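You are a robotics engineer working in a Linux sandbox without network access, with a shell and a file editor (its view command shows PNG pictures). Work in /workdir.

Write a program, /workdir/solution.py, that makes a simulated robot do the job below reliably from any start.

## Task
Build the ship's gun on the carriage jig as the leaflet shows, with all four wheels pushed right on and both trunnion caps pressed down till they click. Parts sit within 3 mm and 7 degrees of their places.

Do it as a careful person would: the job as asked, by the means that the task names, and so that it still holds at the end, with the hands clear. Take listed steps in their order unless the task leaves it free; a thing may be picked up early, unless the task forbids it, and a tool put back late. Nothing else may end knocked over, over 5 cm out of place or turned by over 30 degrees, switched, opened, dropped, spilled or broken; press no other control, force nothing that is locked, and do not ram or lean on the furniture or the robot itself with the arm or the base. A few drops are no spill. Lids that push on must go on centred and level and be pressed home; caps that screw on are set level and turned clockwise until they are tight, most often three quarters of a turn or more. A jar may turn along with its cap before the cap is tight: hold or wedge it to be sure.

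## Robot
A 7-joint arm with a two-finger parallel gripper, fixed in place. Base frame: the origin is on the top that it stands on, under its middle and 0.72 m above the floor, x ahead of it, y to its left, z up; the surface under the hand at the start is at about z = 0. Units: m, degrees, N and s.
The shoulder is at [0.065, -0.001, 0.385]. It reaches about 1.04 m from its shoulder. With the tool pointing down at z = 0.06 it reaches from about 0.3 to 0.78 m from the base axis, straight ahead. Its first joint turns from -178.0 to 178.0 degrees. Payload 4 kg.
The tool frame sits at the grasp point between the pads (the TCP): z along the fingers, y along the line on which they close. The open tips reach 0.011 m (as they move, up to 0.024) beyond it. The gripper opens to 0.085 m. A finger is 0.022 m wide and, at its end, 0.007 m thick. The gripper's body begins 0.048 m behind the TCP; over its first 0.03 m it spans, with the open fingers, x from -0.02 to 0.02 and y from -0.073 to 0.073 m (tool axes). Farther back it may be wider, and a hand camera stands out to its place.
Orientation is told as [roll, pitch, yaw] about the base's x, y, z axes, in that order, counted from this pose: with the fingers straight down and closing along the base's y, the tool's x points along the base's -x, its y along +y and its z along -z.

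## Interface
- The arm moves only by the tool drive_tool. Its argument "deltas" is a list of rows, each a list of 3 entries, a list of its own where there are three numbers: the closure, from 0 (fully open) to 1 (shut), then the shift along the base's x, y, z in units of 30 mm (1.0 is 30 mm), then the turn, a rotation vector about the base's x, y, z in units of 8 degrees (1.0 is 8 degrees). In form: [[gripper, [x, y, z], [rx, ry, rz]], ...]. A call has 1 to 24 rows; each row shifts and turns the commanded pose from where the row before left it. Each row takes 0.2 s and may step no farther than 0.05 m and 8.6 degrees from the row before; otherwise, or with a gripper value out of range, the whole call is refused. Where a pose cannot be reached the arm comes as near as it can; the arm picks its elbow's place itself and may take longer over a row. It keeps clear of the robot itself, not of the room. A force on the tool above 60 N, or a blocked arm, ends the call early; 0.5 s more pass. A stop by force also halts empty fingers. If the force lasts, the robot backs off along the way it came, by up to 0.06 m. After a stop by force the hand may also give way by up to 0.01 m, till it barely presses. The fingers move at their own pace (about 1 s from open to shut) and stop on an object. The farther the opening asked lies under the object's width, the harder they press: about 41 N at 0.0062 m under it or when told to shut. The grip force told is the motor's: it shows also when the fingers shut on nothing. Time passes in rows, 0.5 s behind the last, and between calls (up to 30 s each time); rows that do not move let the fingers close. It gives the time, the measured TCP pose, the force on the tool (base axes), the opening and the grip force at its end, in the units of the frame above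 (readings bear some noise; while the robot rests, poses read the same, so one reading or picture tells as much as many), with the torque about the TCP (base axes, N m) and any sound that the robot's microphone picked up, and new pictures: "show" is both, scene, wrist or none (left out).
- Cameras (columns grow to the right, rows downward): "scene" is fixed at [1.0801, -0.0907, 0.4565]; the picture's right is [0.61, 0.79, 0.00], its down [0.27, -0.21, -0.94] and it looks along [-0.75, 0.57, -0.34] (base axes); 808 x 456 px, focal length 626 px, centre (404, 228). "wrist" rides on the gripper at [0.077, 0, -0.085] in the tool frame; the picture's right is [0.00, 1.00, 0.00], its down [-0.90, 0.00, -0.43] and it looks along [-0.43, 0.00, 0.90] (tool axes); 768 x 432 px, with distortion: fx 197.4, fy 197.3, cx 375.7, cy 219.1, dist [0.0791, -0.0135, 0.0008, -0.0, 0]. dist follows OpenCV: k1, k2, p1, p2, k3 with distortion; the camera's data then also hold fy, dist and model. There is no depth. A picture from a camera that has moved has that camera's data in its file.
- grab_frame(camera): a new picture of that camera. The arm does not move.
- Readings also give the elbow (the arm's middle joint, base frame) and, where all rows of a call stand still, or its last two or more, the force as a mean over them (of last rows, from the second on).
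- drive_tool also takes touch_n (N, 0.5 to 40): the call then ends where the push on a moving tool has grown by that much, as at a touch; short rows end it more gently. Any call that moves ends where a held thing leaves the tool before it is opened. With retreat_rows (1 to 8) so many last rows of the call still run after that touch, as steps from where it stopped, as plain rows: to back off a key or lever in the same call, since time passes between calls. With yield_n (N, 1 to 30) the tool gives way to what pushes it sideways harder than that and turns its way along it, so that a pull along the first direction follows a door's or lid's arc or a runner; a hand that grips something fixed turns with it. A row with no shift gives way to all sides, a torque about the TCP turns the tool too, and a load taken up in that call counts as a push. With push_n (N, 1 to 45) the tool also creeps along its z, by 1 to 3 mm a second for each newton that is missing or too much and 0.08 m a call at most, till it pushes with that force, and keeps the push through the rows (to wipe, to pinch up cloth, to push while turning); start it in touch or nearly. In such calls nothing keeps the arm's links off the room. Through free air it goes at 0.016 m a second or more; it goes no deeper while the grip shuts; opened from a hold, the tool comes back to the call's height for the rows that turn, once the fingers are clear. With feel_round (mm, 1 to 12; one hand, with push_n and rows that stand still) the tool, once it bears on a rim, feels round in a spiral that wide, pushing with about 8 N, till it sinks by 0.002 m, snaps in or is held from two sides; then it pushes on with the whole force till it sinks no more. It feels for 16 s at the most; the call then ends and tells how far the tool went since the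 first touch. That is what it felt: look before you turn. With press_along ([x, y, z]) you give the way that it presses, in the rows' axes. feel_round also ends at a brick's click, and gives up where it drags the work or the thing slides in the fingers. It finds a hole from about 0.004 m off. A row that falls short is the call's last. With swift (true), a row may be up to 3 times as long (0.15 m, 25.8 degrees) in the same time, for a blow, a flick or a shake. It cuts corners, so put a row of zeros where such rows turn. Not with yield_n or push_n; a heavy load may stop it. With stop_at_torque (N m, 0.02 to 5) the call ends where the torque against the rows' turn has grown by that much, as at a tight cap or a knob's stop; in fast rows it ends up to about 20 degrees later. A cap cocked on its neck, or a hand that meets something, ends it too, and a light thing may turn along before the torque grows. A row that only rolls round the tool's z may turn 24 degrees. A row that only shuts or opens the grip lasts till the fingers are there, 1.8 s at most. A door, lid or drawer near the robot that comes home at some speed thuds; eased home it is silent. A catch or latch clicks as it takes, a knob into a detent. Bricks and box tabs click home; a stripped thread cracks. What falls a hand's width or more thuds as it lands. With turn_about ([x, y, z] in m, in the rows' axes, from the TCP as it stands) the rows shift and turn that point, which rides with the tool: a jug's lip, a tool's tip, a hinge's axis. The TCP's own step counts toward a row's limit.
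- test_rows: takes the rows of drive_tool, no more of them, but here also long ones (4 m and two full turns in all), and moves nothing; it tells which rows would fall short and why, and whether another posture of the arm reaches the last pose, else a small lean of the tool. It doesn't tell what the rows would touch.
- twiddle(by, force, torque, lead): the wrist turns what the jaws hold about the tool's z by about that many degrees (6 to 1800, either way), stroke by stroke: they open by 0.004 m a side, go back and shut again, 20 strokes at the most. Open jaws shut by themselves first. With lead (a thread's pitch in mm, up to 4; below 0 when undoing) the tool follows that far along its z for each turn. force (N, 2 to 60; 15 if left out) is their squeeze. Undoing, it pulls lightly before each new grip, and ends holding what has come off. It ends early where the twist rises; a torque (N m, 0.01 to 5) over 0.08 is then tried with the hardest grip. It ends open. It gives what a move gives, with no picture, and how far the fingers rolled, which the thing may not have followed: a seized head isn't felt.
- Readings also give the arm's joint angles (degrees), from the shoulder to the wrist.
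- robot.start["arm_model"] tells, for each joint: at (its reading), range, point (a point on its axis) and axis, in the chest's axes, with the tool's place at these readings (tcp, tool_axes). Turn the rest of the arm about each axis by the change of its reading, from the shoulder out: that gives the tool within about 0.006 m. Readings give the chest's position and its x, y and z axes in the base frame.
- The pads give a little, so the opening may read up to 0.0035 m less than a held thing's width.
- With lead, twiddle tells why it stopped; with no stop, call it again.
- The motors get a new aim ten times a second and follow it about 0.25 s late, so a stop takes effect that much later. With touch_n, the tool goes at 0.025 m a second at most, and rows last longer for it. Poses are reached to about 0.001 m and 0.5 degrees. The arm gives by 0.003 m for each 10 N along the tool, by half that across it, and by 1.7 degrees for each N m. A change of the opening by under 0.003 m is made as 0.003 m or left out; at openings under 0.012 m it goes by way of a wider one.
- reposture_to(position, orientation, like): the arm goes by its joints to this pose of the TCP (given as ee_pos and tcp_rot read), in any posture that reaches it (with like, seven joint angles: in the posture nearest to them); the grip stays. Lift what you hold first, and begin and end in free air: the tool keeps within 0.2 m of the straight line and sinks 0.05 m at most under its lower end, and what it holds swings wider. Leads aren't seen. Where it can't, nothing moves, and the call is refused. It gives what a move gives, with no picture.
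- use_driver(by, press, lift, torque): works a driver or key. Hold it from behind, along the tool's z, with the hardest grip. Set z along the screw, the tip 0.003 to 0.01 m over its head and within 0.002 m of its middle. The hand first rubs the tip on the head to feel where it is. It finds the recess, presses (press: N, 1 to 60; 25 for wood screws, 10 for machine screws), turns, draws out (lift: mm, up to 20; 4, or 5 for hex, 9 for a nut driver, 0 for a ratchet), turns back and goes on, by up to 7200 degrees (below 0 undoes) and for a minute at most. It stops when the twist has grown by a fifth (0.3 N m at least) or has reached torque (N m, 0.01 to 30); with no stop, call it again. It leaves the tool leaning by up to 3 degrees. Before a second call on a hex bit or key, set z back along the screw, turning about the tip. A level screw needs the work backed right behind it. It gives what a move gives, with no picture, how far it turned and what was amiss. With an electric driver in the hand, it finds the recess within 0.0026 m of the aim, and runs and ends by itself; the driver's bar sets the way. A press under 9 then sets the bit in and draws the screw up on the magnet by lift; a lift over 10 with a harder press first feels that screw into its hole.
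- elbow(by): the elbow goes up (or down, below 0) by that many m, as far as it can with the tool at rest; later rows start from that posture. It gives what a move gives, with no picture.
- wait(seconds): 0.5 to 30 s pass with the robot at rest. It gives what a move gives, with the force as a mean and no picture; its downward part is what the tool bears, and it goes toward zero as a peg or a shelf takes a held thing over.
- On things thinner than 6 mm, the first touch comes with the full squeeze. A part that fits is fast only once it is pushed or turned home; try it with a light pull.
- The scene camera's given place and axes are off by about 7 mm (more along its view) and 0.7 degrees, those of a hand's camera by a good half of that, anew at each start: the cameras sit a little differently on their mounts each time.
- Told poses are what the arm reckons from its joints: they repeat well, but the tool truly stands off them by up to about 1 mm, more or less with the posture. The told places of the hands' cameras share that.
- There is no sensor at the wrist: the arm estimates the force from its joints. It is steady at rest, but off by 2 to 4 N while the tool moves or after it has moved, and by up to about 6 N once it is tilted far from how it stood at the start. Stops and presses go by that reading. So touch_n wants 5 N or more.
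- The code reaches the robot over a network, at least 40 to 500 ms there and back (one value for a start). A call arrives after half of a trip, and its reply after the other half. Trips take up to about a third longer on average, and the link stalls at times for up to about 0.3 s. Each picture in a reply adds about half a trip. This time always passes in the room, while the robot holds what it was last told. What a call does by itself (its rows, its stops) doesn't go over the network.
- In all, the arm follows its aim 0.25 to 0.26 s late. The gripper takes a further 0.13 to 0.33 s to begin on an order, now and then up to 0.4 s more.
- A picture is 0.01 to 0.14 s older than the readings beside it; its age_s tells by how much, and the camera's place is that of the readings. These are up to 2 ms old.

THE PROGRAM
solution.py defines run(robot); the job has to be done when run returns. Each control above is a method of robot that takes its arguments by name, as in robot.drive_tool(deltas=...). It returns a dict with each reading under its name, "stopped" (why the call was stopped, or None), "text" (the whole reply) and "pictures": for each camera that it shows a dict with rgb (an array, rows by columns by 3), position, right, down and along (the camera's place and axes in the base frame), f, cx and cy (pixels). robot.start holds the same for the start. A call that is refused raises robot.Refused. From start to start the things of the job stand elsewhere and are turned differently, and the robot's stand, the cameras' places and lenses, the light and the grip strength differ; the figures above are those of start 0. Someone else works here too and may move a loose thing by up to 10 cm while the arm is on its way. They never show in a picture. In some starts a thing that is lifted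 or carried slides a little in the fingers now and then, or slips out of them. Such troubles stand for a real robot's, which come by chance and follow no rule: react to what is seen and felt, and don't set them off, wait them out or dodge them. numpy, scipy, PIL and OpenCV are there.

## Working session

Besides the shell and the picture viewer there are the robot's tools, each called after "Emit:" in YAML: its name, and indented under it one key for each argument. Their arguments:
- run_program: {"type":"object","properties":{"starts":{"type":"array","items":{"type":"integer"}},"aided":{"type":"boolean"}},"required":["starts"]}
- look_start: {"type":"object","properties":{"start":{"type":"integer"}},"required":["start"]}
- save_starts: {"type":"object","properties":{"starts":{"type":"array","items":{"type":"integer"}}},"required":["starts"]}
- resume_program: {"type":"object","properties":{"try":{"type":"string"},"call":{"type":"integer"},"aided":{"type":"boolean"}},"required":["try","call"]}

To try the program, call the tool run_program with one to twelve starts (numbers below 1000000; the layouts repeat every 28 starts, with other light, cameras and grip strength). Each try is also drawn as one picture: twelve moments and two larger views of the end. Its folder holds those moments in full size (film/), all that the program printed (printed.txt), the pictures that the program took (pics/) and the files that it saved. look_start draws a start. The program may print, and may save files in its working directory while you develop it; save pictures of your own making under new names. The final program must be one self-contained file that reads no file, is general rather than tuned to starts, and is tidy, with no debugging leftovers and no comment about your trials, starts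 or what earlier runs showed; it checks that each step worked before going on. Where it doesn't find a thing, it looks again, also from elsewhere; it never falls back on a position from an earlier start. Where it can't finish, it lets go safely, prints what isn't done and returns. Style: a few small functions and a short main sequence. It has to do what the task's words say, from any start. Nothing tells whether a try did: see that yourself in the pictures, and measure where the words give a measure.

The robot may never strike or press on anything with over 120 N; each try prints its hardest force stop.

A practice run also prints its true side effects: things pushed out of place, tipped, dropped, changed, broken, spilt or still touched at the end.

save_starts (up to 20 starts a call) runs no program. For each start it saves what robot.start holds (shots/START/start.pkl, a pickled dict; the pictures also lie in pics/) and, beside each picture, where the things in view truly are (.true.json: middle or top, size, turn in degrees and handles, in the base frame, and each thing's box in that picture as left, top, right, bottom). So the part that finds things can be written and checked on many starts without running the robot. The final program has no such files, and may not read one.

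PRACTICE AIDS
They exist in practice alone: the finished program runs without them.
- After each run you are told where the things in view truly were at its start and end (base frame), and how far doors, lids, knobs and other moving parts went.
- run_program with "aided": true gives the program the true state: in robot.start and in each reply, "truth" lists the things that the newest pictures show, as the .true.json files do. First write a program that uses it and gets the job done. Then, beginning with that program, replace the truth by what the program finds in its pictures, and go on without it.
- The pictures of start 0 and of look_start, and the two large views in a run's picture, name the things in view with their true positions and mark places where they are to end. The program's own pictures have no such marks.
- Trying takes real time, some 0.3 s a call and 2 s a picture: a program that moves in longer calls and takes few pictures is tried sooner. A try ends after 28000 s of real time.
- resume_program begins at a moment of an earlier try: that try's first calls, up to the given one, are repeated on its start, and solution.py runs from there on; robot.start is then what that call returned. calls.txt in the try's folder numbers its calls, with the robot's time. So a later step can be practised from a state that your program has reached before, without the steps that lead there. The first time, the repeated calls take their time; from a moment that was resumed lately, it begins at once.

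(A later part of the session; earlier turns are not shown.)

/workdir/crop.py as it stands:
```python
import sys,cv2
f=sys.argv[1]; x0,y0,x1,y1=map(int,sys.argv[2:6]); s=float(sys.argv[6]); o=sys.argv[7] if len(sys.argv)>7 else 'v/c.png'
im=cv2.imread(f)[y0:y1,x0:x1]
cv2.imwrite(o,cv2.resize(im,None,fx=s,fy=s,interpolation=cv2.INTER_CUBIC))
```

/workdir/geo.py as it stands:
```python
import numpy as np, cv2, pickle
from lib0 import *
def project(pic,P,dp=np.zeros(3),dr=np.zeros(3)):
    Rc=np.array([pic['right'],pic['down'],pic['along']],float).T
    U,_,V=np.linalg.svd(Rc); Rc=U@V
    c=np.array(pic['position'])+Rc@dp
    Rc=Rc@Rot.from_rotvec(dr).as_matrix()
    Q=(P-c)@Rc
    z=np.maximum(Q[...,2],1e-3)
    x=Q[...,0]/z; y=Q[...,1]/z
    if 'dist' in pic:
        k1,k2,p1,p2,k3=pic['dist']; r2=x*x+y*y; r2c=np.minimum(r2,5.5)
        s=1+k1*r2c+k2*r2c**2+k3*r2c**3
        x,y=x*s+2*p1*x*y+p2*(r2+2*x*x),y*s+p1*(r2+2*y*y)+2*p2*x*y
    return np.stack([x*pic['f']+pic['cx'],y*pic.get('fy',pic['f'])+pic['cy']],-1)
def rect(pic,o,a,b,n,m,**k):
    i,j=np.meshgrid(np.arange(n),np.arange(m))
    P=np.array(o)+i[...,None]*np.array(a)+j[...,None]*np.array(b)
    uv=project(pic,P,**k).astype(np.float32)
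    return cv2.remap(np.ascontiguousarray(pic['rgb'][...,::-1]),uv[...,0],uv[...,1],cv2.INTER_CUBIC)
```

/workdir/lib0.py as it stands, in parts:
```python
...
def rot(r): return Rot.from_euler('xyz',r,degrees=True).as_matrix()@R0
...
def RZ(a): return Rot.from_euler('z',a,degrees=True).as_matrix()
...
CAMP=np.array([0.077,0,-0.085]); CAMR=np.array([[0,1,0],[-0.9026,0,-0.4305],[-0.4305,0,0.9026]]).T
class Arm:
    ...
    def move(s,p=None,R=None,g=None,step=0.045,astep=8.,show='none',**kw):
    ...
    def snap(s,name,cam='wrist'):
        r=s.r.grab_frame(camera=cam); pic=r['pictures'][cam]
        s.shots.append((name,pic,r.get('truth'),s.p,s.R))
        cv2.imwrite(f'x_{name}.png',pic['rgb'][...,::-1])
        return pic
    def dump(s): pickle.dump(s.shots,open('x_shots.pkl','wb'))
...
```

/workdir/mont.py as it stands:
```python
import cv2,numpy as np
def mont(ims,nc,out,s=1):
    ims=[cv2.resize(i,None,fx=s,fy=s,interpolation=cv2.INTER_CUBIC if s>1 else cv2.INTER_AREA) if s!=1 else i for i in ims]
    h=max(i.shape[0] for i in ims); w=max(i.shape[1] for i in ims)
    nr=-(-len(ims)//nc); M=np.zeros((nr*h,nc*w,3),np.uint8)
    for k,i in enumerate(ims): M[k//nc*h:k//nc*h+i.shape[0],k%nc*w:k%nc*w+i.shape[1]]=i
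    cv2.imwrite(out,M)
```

View /workdir/v/a.png

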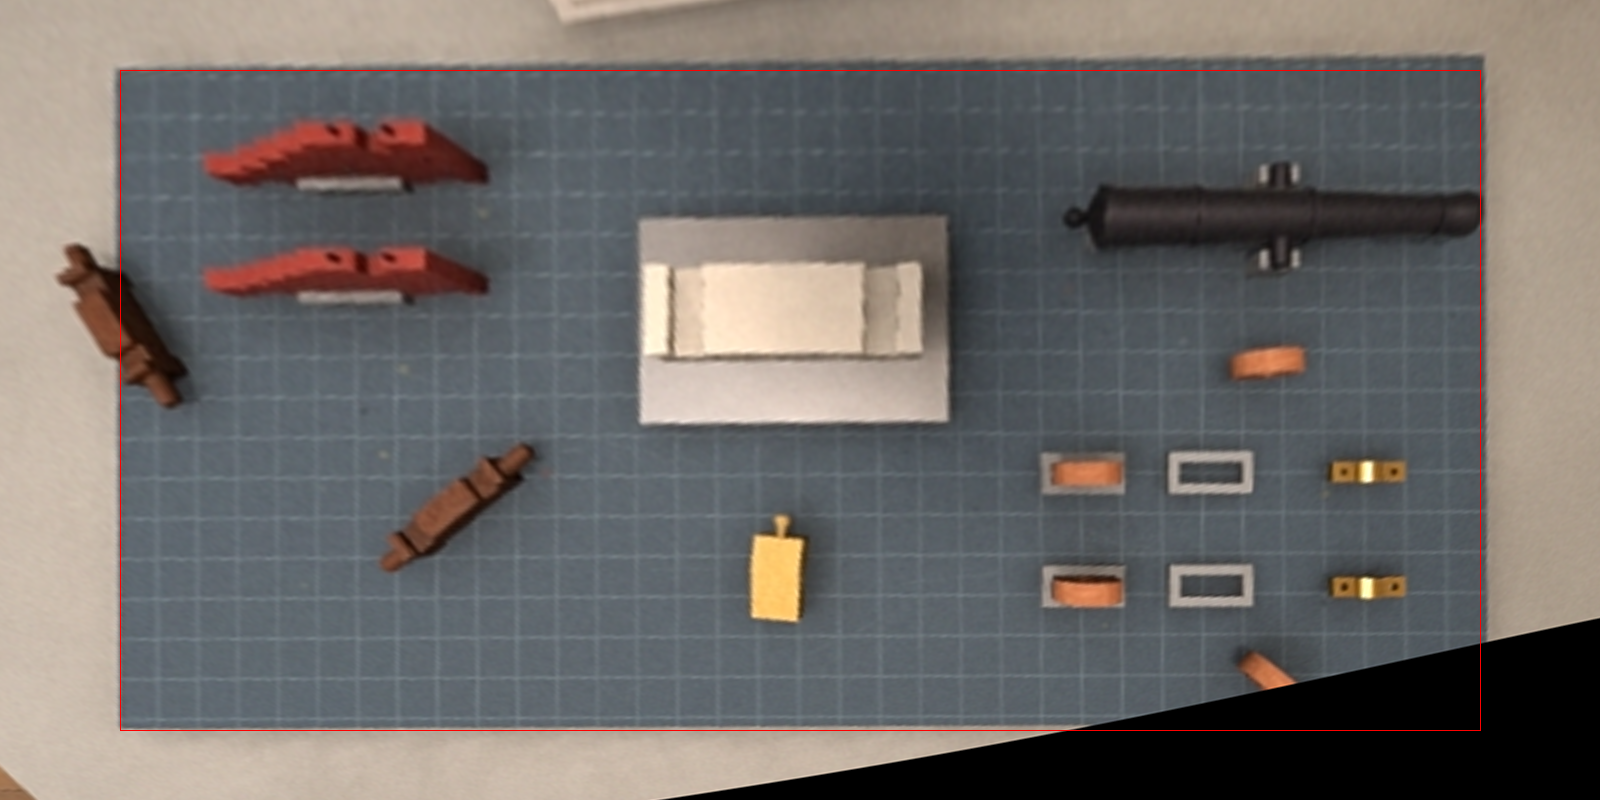

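View /workdir/v/b.png

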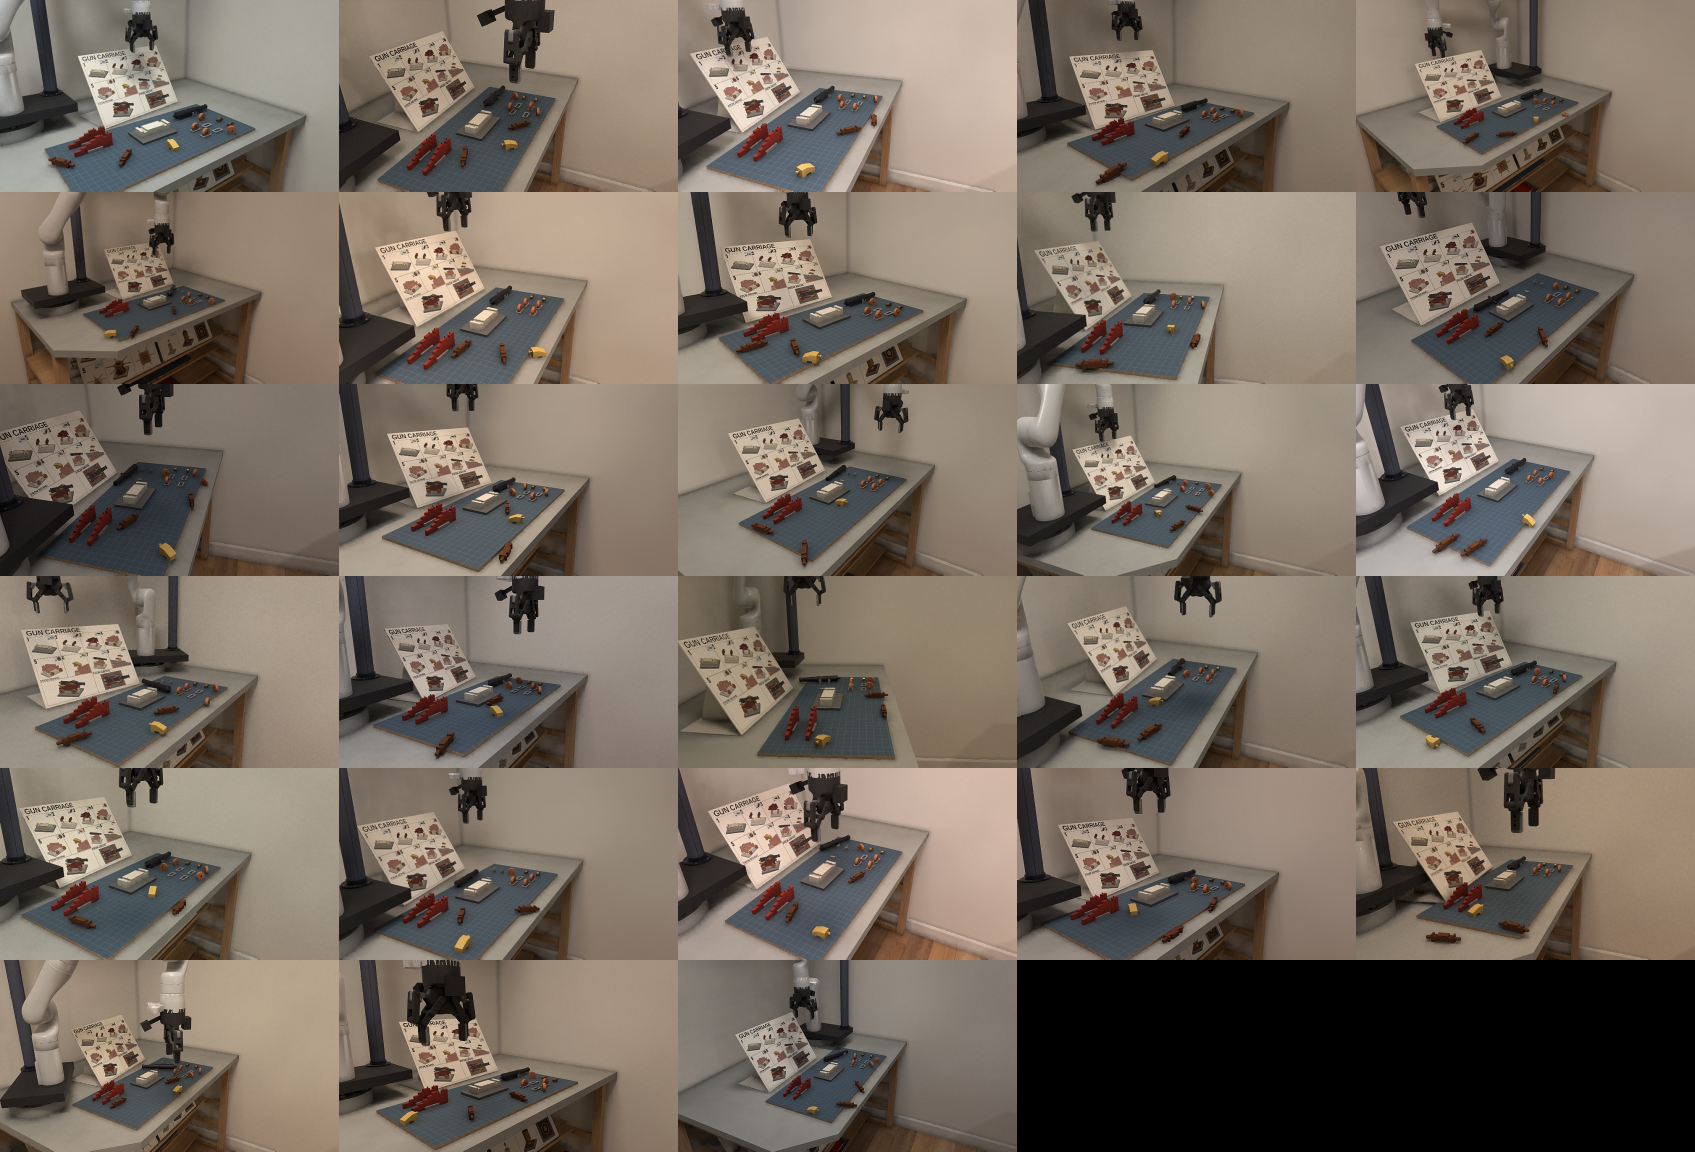

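```bash
cd /workdir; cat > cal0.py <<'E'
from geo import *
from scipy.optimize import least_squares
from scipy.ndimage import map_coordinates, gaussian_filter
def bw(b,P):
    return P@RZ(b[2]).T+[b[0],b[1],b[3]]
def measure(pic,x,ph,rng,pitch=0.02):
    b=x[6:10]
    im=pic['rgb'].astype(float); g=im.sum(2)
    blue=((im[...,2]-im[...,0])/(g+30)>0.035).astype(np.uint8); blue=cv2.erode(cv2.medianBlur(blue,3),np.ones((5,5)))
    out=[]
    for ax in (0,1):
        ls=np.arange(-20,21)*pitch+ph[ax]; ms=(np.arange(-20,21)+0.5)*pitch+ph[1-ax]
        L,M=np.meshgrid(ls,ms); P=np.zeros((L.size,3)); P[:,ax]=L.ravel(); P[:,1-ax]=M.ravel()
        P=P[(abs(P[:,0])<0.335)&(abs(P[:,1])<0.16)]
        W=bw(b,P); rel=W-pic['position']; ok=(rel@pic['along']>0.4*np.linalg.norm(rel,axis=1))&(np.linalg.norm(rel,axis=1)<0.25)
        P=P[ok]
        e=np.eye(3); t=np.arange(-rng,rng+1e-6,0.0002); s=np.linspace(-0.007,0.007,15)
        G=P[:,None,None]+t[None,:,None,None]*e[ax]+s[None,None,:,None]*e[1-ax]
        uv=project(pic,bw(b,G),x[:3],x[3:6])
        v=map_coordinates(g,[uv[...,1],uv[...,0]],order=1).mean(2)
        m=map_coordinates(blue,[uv[...,1],uv[...,0]],order=0).min((1,2))>0
        v=gaussian_filter(v,(0,2))-gaussian_filter(v,(0,8))
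        k=v[:,1:-1].argmax(1)+1; i=np.arange(len(k))
        d=0.5*(v[i,k-1]-v[i,k+1])/(v[i,k-1]-2*v[i,k]+v[i,k+1]-1e-9)
        m&=(abs(d)<1)&(v[i,k]>3)
        Q=P+(t[k]+d*0.0002)[:,None]*e[ax]
        uv=project(pic,bw(b,Q),x[:3],x[3:6]); tt=project(pic,bw(b,Q+0.001*e[1-ax]),x[:3],x[3:6])-uv
        n=np.stack([-tt[:,1],tt[:,0]],1); n/=np.linalg.norm(n,axis=1)[:,None]
        out.append((P[m],uv[m],n[m],np.full(m.sum(),ax)))
    return [np.concatenate(z) for z in zip(*out)]
def calibrate(pics,b0,ph,verbose=True):
    x=np.r_[np.zeros(6),b0,1.0]
    for rng in (0.009,0.005,0.003):
        Ms=[measure(p,x,ph,rng) for p in pics]
        def res(x,split=False):
            r=[((project(p,bw(x[6:10],P*x[10]),x[:3],x[3:6])-uv)*n).sum(1) for p,(P,uv,n,a) in zip(pics,Ms)]
            return r if split else np.r_[np.concatenate(r),(x[9]-0.009)*1e5]
        x=least_squares(res,x,loss='soft_l1',f_scale=0.3,x_scale=[1e-3]*3+[5e-3]*3+[1e-3,1e-3,.2,1e-3,1e-3]).x
        r=res(x)
        if verbose: print(len(r),np.median(abs(r)),x.round(5))
    return x,Ms
if __name__=='__main__':
    S=pickle.load(open('runs/006_start0/x_shots.pkl','rb'))
    pics=[s[1] for s in S]
    ph=(-0.003,0.0)
    x,Ms=calibrate(pics,[0.39,0.4,90,0.009],ph)
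    # per picture residual pose
    out={}
    for s,(P,uv,n,a) in zip(S,Ms):
        p=s[1]
        f=lambda d:((project(p,bw(x[6:10],P*x[10]),x[:3]+d[:3],x[3:6]+d[3:])-uv)*n).sum(1)
        d=least_squares(f,np.zeros(6),loss='soft_l1',f_scale=0.2,x_scale=1e-3).x
        Rc=np.array([p['right'],p['down'],p['along']]).T
        out[s[0]]=x[:6]+d
        print(s[0],len(P),np.median(abs(f(d*0))).round(2),np.median(abs(f(d))).round(2),(Rc@d[:3]*1000).round(2),np.degrees(Rc@d[3:]).round(2))
    pickle.dump((x,out),open('cal006.pkl','wb'))
E
time python3 cal0.py
```

```text
3562 0.1644309768023682 [-3.160000e-03 -4.310000e-03  2.190000e-03  9.000000e-05  2.030000e-03
  7.090000e-03  3.895100e-01  4.035800e-01  8.999903e+01  9.000000e-03
  1.000050e+00]
4329 0.16721584258496663 [-3.17000e-03 -4.25000e-03  2.23000e-03  5.60000e-04  1.89000e-03
  7.24000e-03  3.89490e-01  4.03610e-01  8.99978e+01  9.00000e-03
  1.00010e+00]
4667 0.16531203466695815 [-3.160000e-03 -4.240000e-03  2.230000e-03  6.200000e-04  1.820000e-03
  7.230000e-03  3.895000e-01  4.036100e-01  8.999682e+01  9.000000e-03
  1.000100e+00]
jig180a 76 0.22 0.06 [ 0.08  0.11 -0.07] [-0.08  0.05 -0.01]
jig180b 114 0.14 0.06 [ 0.2   0.38 -0.11] [-0.1   0.01 -0.02]
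quoin180a 133 0.19 0.06 [ 0.31  0.21 -0.22] [-0.09  0.07 -0.02]
quoin180b 107 0.16 0.05 [ 0.37  0.26 -0.12] [-0.09  0.1  -0.03]
axle180a 154 0.18 0.04 [ 0.1   0.15 -0.14] [-0.1   0.07 -0.01]
axle180b 159 0.23 0.05 [0.08 0.28 0.18] [-0.08  0.07 -0.01]
cheek180a 81 0.11 0.05 [0.28 0.31 0.07] [-0.12  0.12 -0.02]
cheek180b 108 0.09 0.04 [0.23 0.29 0.04] [-0.1   0.08 -0.02]
wheel180a 106 0.17 0.07 [ 0.21  0.38 -0.06] [-0.08  0.04 -0.  ]
wheel180b 79 0.09 0.07 [ 0.15  0.15 -0.37] [-0.09  0.1  -0.01]
cap180a 50 0.48 0.07 [-0.35 -0.45 -0.11] [-0.02 -0.03  0.01]
cap180b 44 0.24 0.07 [ 1.29  0.32 -0.42] [-0.11  0.42  0.04]
barrel180a 21 0.15 0.05 [-0.16  0.02  0.13] [-0.09 -0.16 -0.05]
barrel180b 33 0.09 0.04 [-0.01  0.25 -0.06] [-0.1   0.01  0.02]
jig90a 87 0.19 0.04 [ 0.11  0.16 -0.33] [-0.11  0.04  0.  ]
jig90b 58 0.08 0.06 [-0.12  0.18 -0.32] [-0.1  -0.01  0.04]
quoin90a 73 0.22 0.06 [ 0.34  0.46 -0.44] [-0.17  0.05 -0.01]
quoin90b 69 0.25 0.06 [0.12 0.11 0.02] [-0.04 -0.01  0.04]
axle90a 114 0.15 0.07 [ 0.13  0.35 -0.1 ] [-0.09  0.05  0.01]
axle90b 118 0.19 0.07 [0.24 0.32 0.01] [-0.09  0.05  0.01]
cheek90a 105 0.16 0.04 [ 0.2   0.49 -0.09] [-0.14  0.02  0.  ]
cheek90b 95 0.2 0.05 [0.09 0.12 0.1 ] [-0.09  0.09  0.01]
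wheel90a 68 0.13 0.08 [ 0.01 -0.03 -0.22] [-0.06 -0.03 -0.02]
wheel90b 60 0.07 0.08 [-0.04  0.46 -0.21] [-0.18 -0.01  0.03]
cap90a 35 0.09 0.08 [ 0.66 -0.19 -0.2 ] [0.03 0.17 0.02]
cap90b 39 0.08 0.07 [-0.24  0.46 -0.07] [-0.14 -0.08 -0.01]
barrel90a 15 0.08 0.05 [-0.47  0.66  0.35] [-0.16 -0.26  0.01]
barrel90b 16 0.22 0.03 [ 0.31  0.38 -0.17] [-0.2   0.02 -0.02]
jig0a 77 0.15 0.05 [0.1  0.43 0.18] [-0.1   0.03  0.  ]
jig0b 77 0.37 0.06 [-0.06  0.39 -0.15] [-0.07  0.06 -0.02]
quoin0a 117 0.15 0.05 [0.11 0.21 0.11] [-0.09  0.1  -0.01]
quoin0b 98 0.17 0.07 [0.02 0.28 0.1 ] [-0.09  0.09 -0.01]
axle0a 144 0.11 0.05 [0.08 0.25 0.16] [-0.07  0.05  0.01]
axle0b 123 0.26 0.05 [-0.1   0.15 -0.12] [-0.1   0.06 -0.01]
cheek0a 93 0.15 0.06 [0.24 0.39 0.27] [-0.06  0.1   0.  ]
cheek0b 64 0.11 0.06 [0.04 0.25 0.32] [-0.12  0.04  0.02]
wheel0a 76 0.13 0.06 [ 0.07  0.12 -0.18] [-0.06  0.06  0.01]
wheel0b 71 0.19 0.06 [-0.18  0.24 -0.15] [-0.09  0.    0.  ]
cap0a 61 0.19 0.06 [ 0.34  0.48 -0.21] [-0.07  0.11 -0.01]
cap0b 63 0.12 0.07 [-0.11  0.25  0.1 ] [-0.03 -0.01 -0.01]
barrel0a 29 0.21 0.04 [ 0.02  0.13 -0.11] [-0.1  -0.05  0.02]
barrel0b 2 0.16 0.0 [-0.1  -0.03 -0.14] [-0.  0.  0.]
jig270a 118 0.21 0.05 [0.23 0.58 0.02] [-0.12  0.04 -0.  ]
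jig270b 135 0.07 0.06 [0.13 0.2  0.1 ] [-0.08  0.05 -0.  ]
quoin270a 81 0.34 0.03 [ 0.37  0.42 -0.24] [-0.13  0.02  0.04]
quoin270b 109 0.17 0.06 [0.18 0.21 0.05] [-0.09  0.    0.01]
axle270a 120 0.27 0.04 [ 0.29  0.35 -0.04] [-0.09  0.06 -0.01]
axle270b 125 0.14 0.08 [ 0.16  0.21 -0.  ] [-0.07  0.04  0.02]
cheek270a 133 0.18 0.05 [-0.04  0.29  0.37] [-0.12  0.01  0.01]
cheek270b 138 0.11 0.06 [0.09 0.34 0.13] [-0.08  0.02  0.  ]
wheel270a 89 0.2 0.05 [ 0.06  0.35 -0.04] [-0.1   0.   -0.02]
wheel270b 97 0.2 0.05 [-0.13  0.31 -0.25] [-0.06 -0.   -0.04]
cap270a 75 0.14 0.08 [-0.55  0.19 -0.12] [-0.05 -0.09 -0.  ]
cap270b 70 0.21 0.08 [-0.04  0.37  0.  ] [-0.13  0.05 -0.03]
barrel270a 31 0.25 0.05 [ 0.28 -0.07 -0.19] [-0.02  0.06  0.01]
barrel270b 33 0.25 0.04 [-0.03  0.03 -0.36] [-0.04  0.01 -0.02]
real	0m10.469s
user	0m10.088s
sys	0m1.353s
```

```bash
cd /workdir
cat > ex.py <<'E'
def side(A,name,t,yaw,d,cz,pitch):
    h=RZ(yaw)@np.array([1.,0,0])
    R=rot([0,-pitch,yaw])
    p=np.array([t[0],t[1],cz])-h*d-R@CAMP
    A.move([A.p[0],A.p[1],0.2])
    y0=A.yaw; p0=A.pitch
    for k in range(1,4):
        A.move(A.p+(np.array([p[0],p[1],0.2])-A.p)/(4-k),rot([0,-(p0+(pitch-p0)*k/3),y0+(yaw-y0)*k/3]))
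    A.yaw=yaw; A.pitch=pitch
    txt=A.r.test_rows(deltas=[[0,list((p-A.p)/.03),list(np.degrees(Rot.from_matrix(R@A.R.T).as_rotvec())/8)]])['text']
    if 'every' not in txt or np.linalg.norm(A.p[:2]-p[:2])>0.01: print(name,txt); return
    A.move(p,R,step=0.03,touch_n=None) if False else A.move(p,R,step=0.02)
    A.last=A.r.wait(seconds=0.5)
    print(name,A.last['joint angles'],A.last['contact_force'])
    A.snap(name)
def run(robot):
    A=Arm(robot)
    A.move([0.2,0.5,0.36])
    A.move([0.42,0.4,0.3],rot([0,0,-90])); A.yaw=-90; A.pitch=0
    J=(0.355,0.4);Q=(0.474,0.393);X=(0.445,0.237);C=(0.335,0.184);W=(0.485,0.54);K=(0.485,0.675);B=(0.31,0.623)
    for nm,t,yaw,d,cz,pitch in [
        ('jig',J,-90,.13,.075,45),('quoin',Q,-96,.06,.05,50),('axle',X,-51,.09,.05,50),('axle',X,-141,.05,.05,50),
        ('cheek',C,-90,.11,.075,45),('cheek',C,-180,.07,.06,55),('cheek',(0.335,0.215),-180,.045,.075,45),('jig',(0.355,0.35),-180,.07,.075,45),
        ('quoin',Q,-186,.06,.05,50),('wheel',W,-180,.05,.055,45),('cap',K,-180,.045,.05,45),('wheel',(0.529,0.627),-221,.05,.05,50),
        ('barrel',(0.31,0.57),-180,.06,.075,35),('barrel',(0.31,0.65),-180,.06,.075,35),
        ('quoin',Q,-276,.06,.05,50),('axle',X,-321,.05,.05,50),('wheel',W,-270,.05,.055,45),('cheek',(0.335,0.215),-270,.06,.09,40)]:
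        side(A,f'{len(A.shots)}{nm}',t,yaw,d,cz,pitch)
        if len(A.shots)==1: A.snap('sc','scene')
    A.dump()
E
cat lib0.py ex.py > solution.py; python3 -c "
from mont import *
mont([cv2.imread('shots/1/pics/000_scene.png')[0:220,300:560],cv2.imread('shots/26/pics/000_scene.png')[0:220,100:360],cv2.imread('shots/25/pics/000_scene.png')[50:270,280:540]],3,'v/a.png',2)"
```

```text
(no output)
```

Emit:
run_program:
  starts: [0]
  aided: true

```text
start 0: the program ran to its end; ended at 166 s after 135 calls; force stops 0; side effects: none; picture: runs/007_start0/film.png
truly, at the start (base frame, m): axletree middle [0.356, 0.075, 0.019], turned -58.0 degrees; carriage cheek middle [0.28, 0.184, 0.036], turned 90.0 degrees; axletree middle [0.445, 0.237, 0.019], turned 39.0 degrees; carriage cheek middle [0.335, 0.184, 0.036], turned 90.0 degrees; carriage wheel middle [0.43, 0.54, 0.024], turned 90.0 degrees; carriage wheel middle [0.379, 0.625, 0.024], turned -86.0 degrees; carriage wheel middle [0.485, 0.54, 0.024], turned 90.0 degrees; carriage wheel middle [0.529, 0.627, 0.024], turned 49.0 degrees; quoin middle [0.474, 0.393, 0.021], turned -6.0 degrees; gun barrel middle [0.31, 0.623, 0.028], turned 90.0 degrees; trunnion cap middle [0.43, 0.675, 0.021], turned 90.0 degrees; trunnion cap middle [0.485, 0.675, 0.021], turned 90.0 degrees; gun carriage leaflet middle [0.076, 0.475, 0.133], turned 99.0 degrees; carriage jig middle [0.355, 0.4, 0.027], turned 90.0 degrees; gun carriage board middle [0.39, 0.4, 0.014], turned 90.0 degrees
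truly, at the end (base frame, m): axletree middle [0.356, 0.075, 0.019], turned -58.0 degrees; carriage cheek middle [0.28, 0.184, 0.036], turned 90.0 degrees; axletree middle [0.445, 0.237, 0.019], turned 39.0 degrees; carriage cheek middle [0.335, 0.184, 0.036], turned 90.0 degrees; carriage wheel middle [0.43, 0.54, 0.024], turned 90.0 degrees; carriage wheel middle [0.379, 0.625, 0.024], turned -86.0 degrees; carriage wheel middle [0.485, 0.54, 0.024], turned 90.0 degrees; carriage wheel middle [0.529, 0.627, 0.024], turned 49.0 degrees; quoin middle [0.474, 0.393, 0.021], turned -6.0 degrees; gun barrel middle [0.31, 0.623, 0.028], turned 90.0 degrees; trunnion cap middle [0.43, 0.675, 0.021], turned 90.0 degrees; trunnion cap middle [0.485, 0.675, 0.021], turned 90.0 degrees; carriage jig middle [0.355, 0.4, 0.027], turned 90.0 degrees; gun carriage board middle [0.39, 0.4, 0.014], turned 90.0 degrees; gun carriage leaflet middle [0.076, 0.475, 0.133], turned 99.0 degrees
0jig [69.7, 84.1, 19.5, 33.4, 1.1, 103.6, 29.7] [-0.1, -0.8, -2.9]
2quoin [55.2, 95.8, 27.5, 10.9, 0.2, 116.2, 36.9] [-1.6, 0.1, -2.4]
3axle [75.3, 69.3, 27.0, 98.0, 32.5, 40.9, 39.3] [-3.2, -0.3, -3.7]
4axle [46.0, 78.9, 29.1, 61.2, -18.6, 95.2, 20.6] [-1.2, -1.4, -0.7]
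5cheek [70.2, 64.0, 23.5, 98.0, 5.5, 57.6, 33.3] [-1.5, -1.6, -2.6]
6cheek [39.2, 72.6, 31.6, 88.6, -39.2, 89.4, 13.6] [-2.0, 3.3, 1.0]
7cheek [47.9, 66.2, 33.3, 100.0, -45.2, 77.4, 14.0] [-2.9, 1.5, 2.6]
8jig [52.6, 71.9, 31.9, 74.9, -50.1, 90.2, -5.2] [-1.2, 0.5, 0.7]
9quoin [36.5, 89.2, 21.8, 28.0, -49.2, 108.6, -30.0] [-1.6, 0.7, 2.7]
10wheel would fall short: row 1 (row 1: joint 6 at its end (1 is at the shoulder); short by 0.163 m and 5.0 degrees; no clear posture reaches the last pose from here; it does with the tool turned by [15.0, -21.0, -15.0] degrees about the base axes)
10cap would fall short: row 1 (row 1: joint 6 at its end (1 is at the shoulder); short by 0.257 m and 5.0 degrees; no clear posture reaches the last pose from here)
10wheel would fall short: row 1 (row 1: joint 4, 6 at its end (1 is at the shoulder); short by 0.231 m and 31.0 degrees; no clear posture reaches the last pose from here; it does with the tool turned by [15.0, -13.0, -23.0] degrees about the base axes)
10barrel [44.6, 85.2, -44.4, 41.0, 15.1, 78.9, -64.2] [-1.9, 0.9, 0.9]
11barrel would fall short: row 1 (row 1: joint 4 at its end (1 is at the shoulder); short by 0.095 m and 0.0 degrees; no clear posture reaches the last pose from here; it does with the tool turned by [12.0, 0.0, -9.0] degrees about the base axes)
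11quoin [-3.6, 81.8, -51.0, 101.5, -6.8, -8.3, -91.4] [-2.7, 2.8, 2.0]
12axle [-7.9, 82.7, -44.2, 131.5, -5.5, -67.7, -121.5] [-1.3, 2.8, -1.1]
13wheel [24.0, 77.1, -36.4, 74.2, -25.6, 9.7, -91.5] [-1.0, 5.2, 0.5]
14cheek [-19.9, 71.3, -46.3, 134.8, -10.6, -18.1, -78.9] [-1.5, 2.9, 0.3]
```

View /workdir/v/a.png

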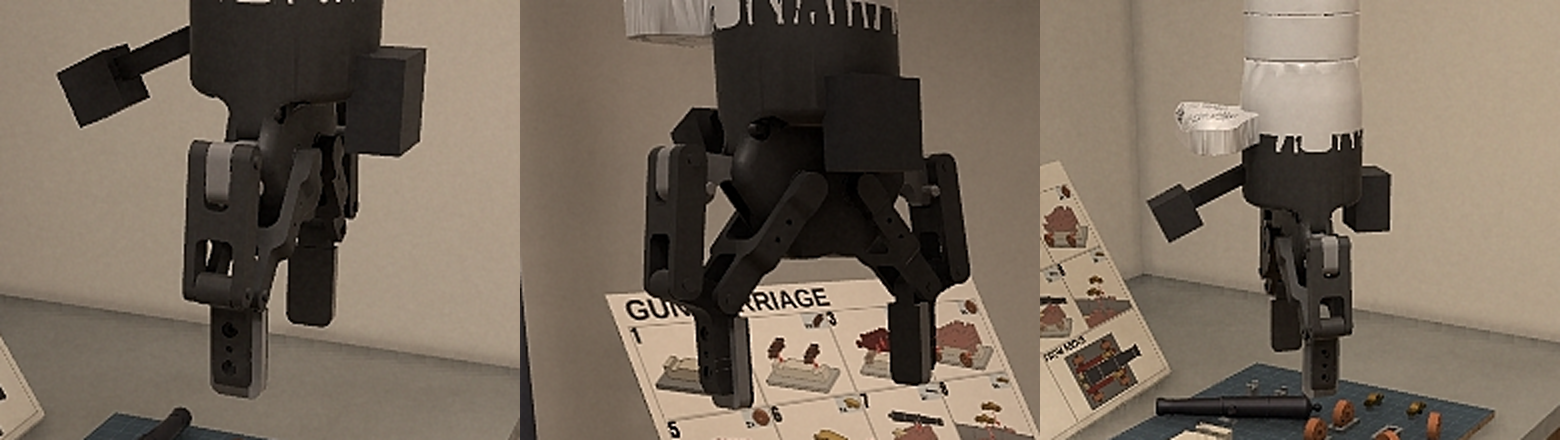

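```bash
cd /workdir; python3 -c "
from mont import *
import pickle
S=pickle.load(open('runs/007_start0/x_shots.pkl','rb'))
I=[s[1]['rgb'][::-1,::-1,::-1][170:432,130:650] for s in S if s[0]!='sc']
I=[(255*(i/255.)**0.75).astype(np.uint8) for i in I]
print([s[0] for s in S])
mont(I,3,'v/a.png')"
```

```text
['0jig', 'sc', '2quoin', '3axle', '4axle', '5cheek', '6cheek', '7cheek', '8jig', '9quoin', '10barrel', '11quoin', '12axle', '13wheel', '14cheek']
```

View /workdir/v/a.png

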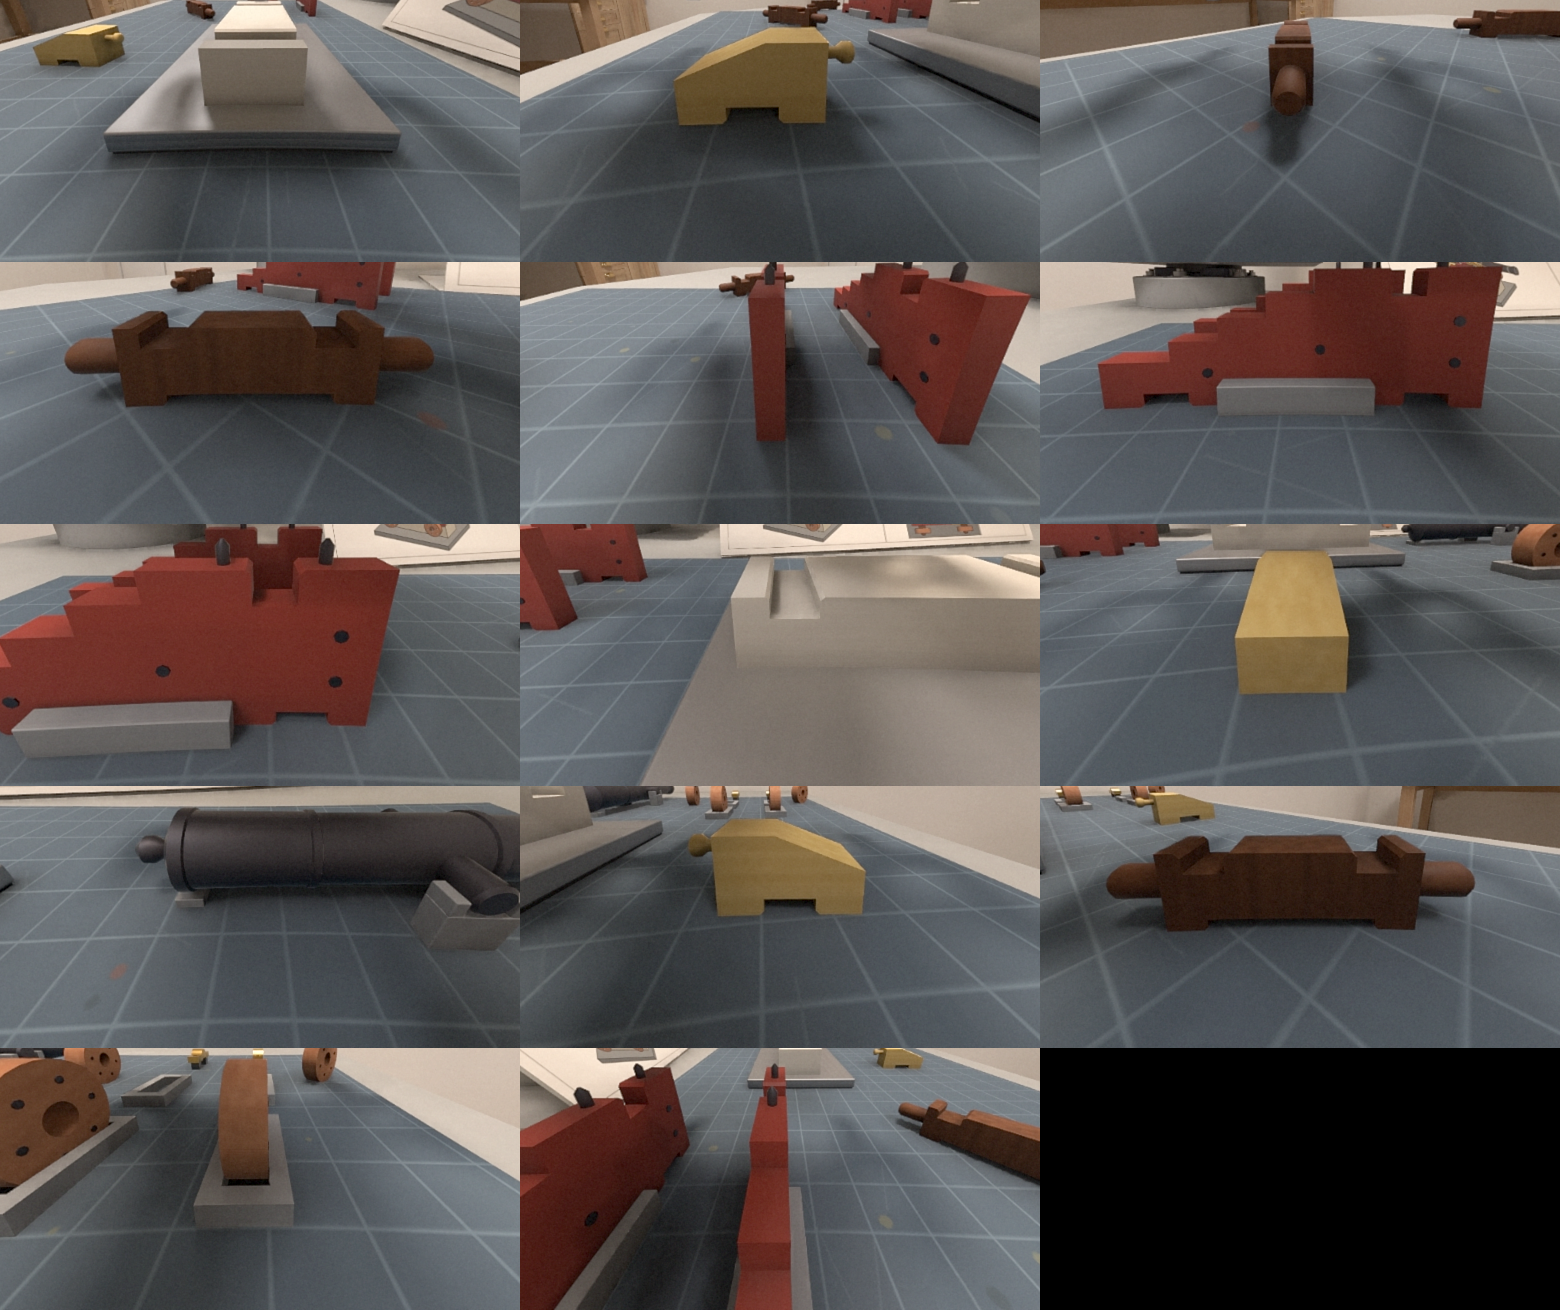

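```bash
cd /workdir; cat > meas.py <<'E'
from cal0 import *
from mont import mont
x,_=pickle.load(open('cal006.pkl','rb'))
PH=(-0.003+0.0036,0.0005)
x=x.copy(); x[6:8]=[0.39,0.4]
def refine(p):
    y=x.copy()
    for rng in (0.004,0.002):
        P,uv,n,a=measure(p,y,PH,rng)
        if len(P)<5: return y[:6]
        f=lambda d:np.r_[((project(p,bw(x[6:10],P),x[:3]+d[:3],x[3:6]+d[3:])-uv)*n).sum(1),d[:3]*200,d[3:]*50]
        d=least_squares(f,np.zeros(6),loss='soft_l1',f_scale=0.2,x_scale=1e-3).x
        y[:6]=x[:6]+d
    return y[:6]
def load(*runs):
    D={}
    for r in runs:
        for s in pickle.load(open(f'runs/{r}/x_shots.pkl','rb')):
            if 'dist' in s[1]: D[s[0]]=s[1]
    return D
def face(p,o,a,b,ra,rb,s=10,gam=0.6):
    "o origin (m), a,b unit axes, ranges in mm"
    if 'd' not in p: p['d']=refine(p)
    a=np.array(a,float);b=np.array(b,float)
    n=int((ra[1]-ra[0])*s); m=int((rb[1]-rb[0])*s)
    im=rect(p,np.array(o)+a*ra[0]/1000+b*rb[1]/1000,a/s/1000,-b/s/1000,n,m,dp=p['d'][:3],dr=p['d'][3:])
    im=(255*(im/255.)**gam).astype(np.uint8)
    ov=im.copy()
    for t in range(int(np.ceil(ra[0])),int(ra[1])+1):
        X=int(round((t-ra[0])*s))
        if t%5==0: cv2.line(ov,(X,0),(X,m),(255,255,0),1)
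        cv2.line(im,(X,m-5),(X,m),(0,255,255),1)
        if t%10==0: cv2.putText(im,str(t),(X+2,m-8),0,0.4,(0,255,255),1)
    for t in range(int(np.ceil(rb[0])),int(rb[1])+1):
        Y=int(round((rb[1]-t)*s))
        if t%5==0: cv2.line(ov,(0,Y),(n,Y),(255,255,0),1); cv2.putText(im,str(t),(7,Y-2),0,0.4,(0,255,255),1)
        cv2.line(im,(0,Y),(5,Y),(0,255,255),1)
    return cv2.addWeighted(im,0.75,ov,0.25,0)
E
python3 -c "
from meas import *
D=load('007_start0')
Z=[0,0,1]
I=[face(D['6cheek'],[0.335+0.0045,0.184,0.009],[0,1,0],Z,(-70,70),(-3,57),11),
face(D['7cheek'],[0.335+0.0045,0.184,0.009],[0,1,0],Z,(-70,70),(-3,57),11)]
mont(I,1,'v/a.png')
a=RZ(39)@[0,1,0]; n=RZ(39)@[1,0,0]
c=np.array([0.445,0.237,0.009])
I=[face(D['4axle'],c+n*0.007,a,Z,(-50,50),(-3,24),15,0.45),face(D['12axle'],c-n*0.007,a,Z,(-50,50),(-3,24),15,0.45),face(D['4axle'],c,a,Z,(-50,50),(-3,24),15,0.45)]
mont(I,1,'v/b.png')
"
```

```text
(no output)
```

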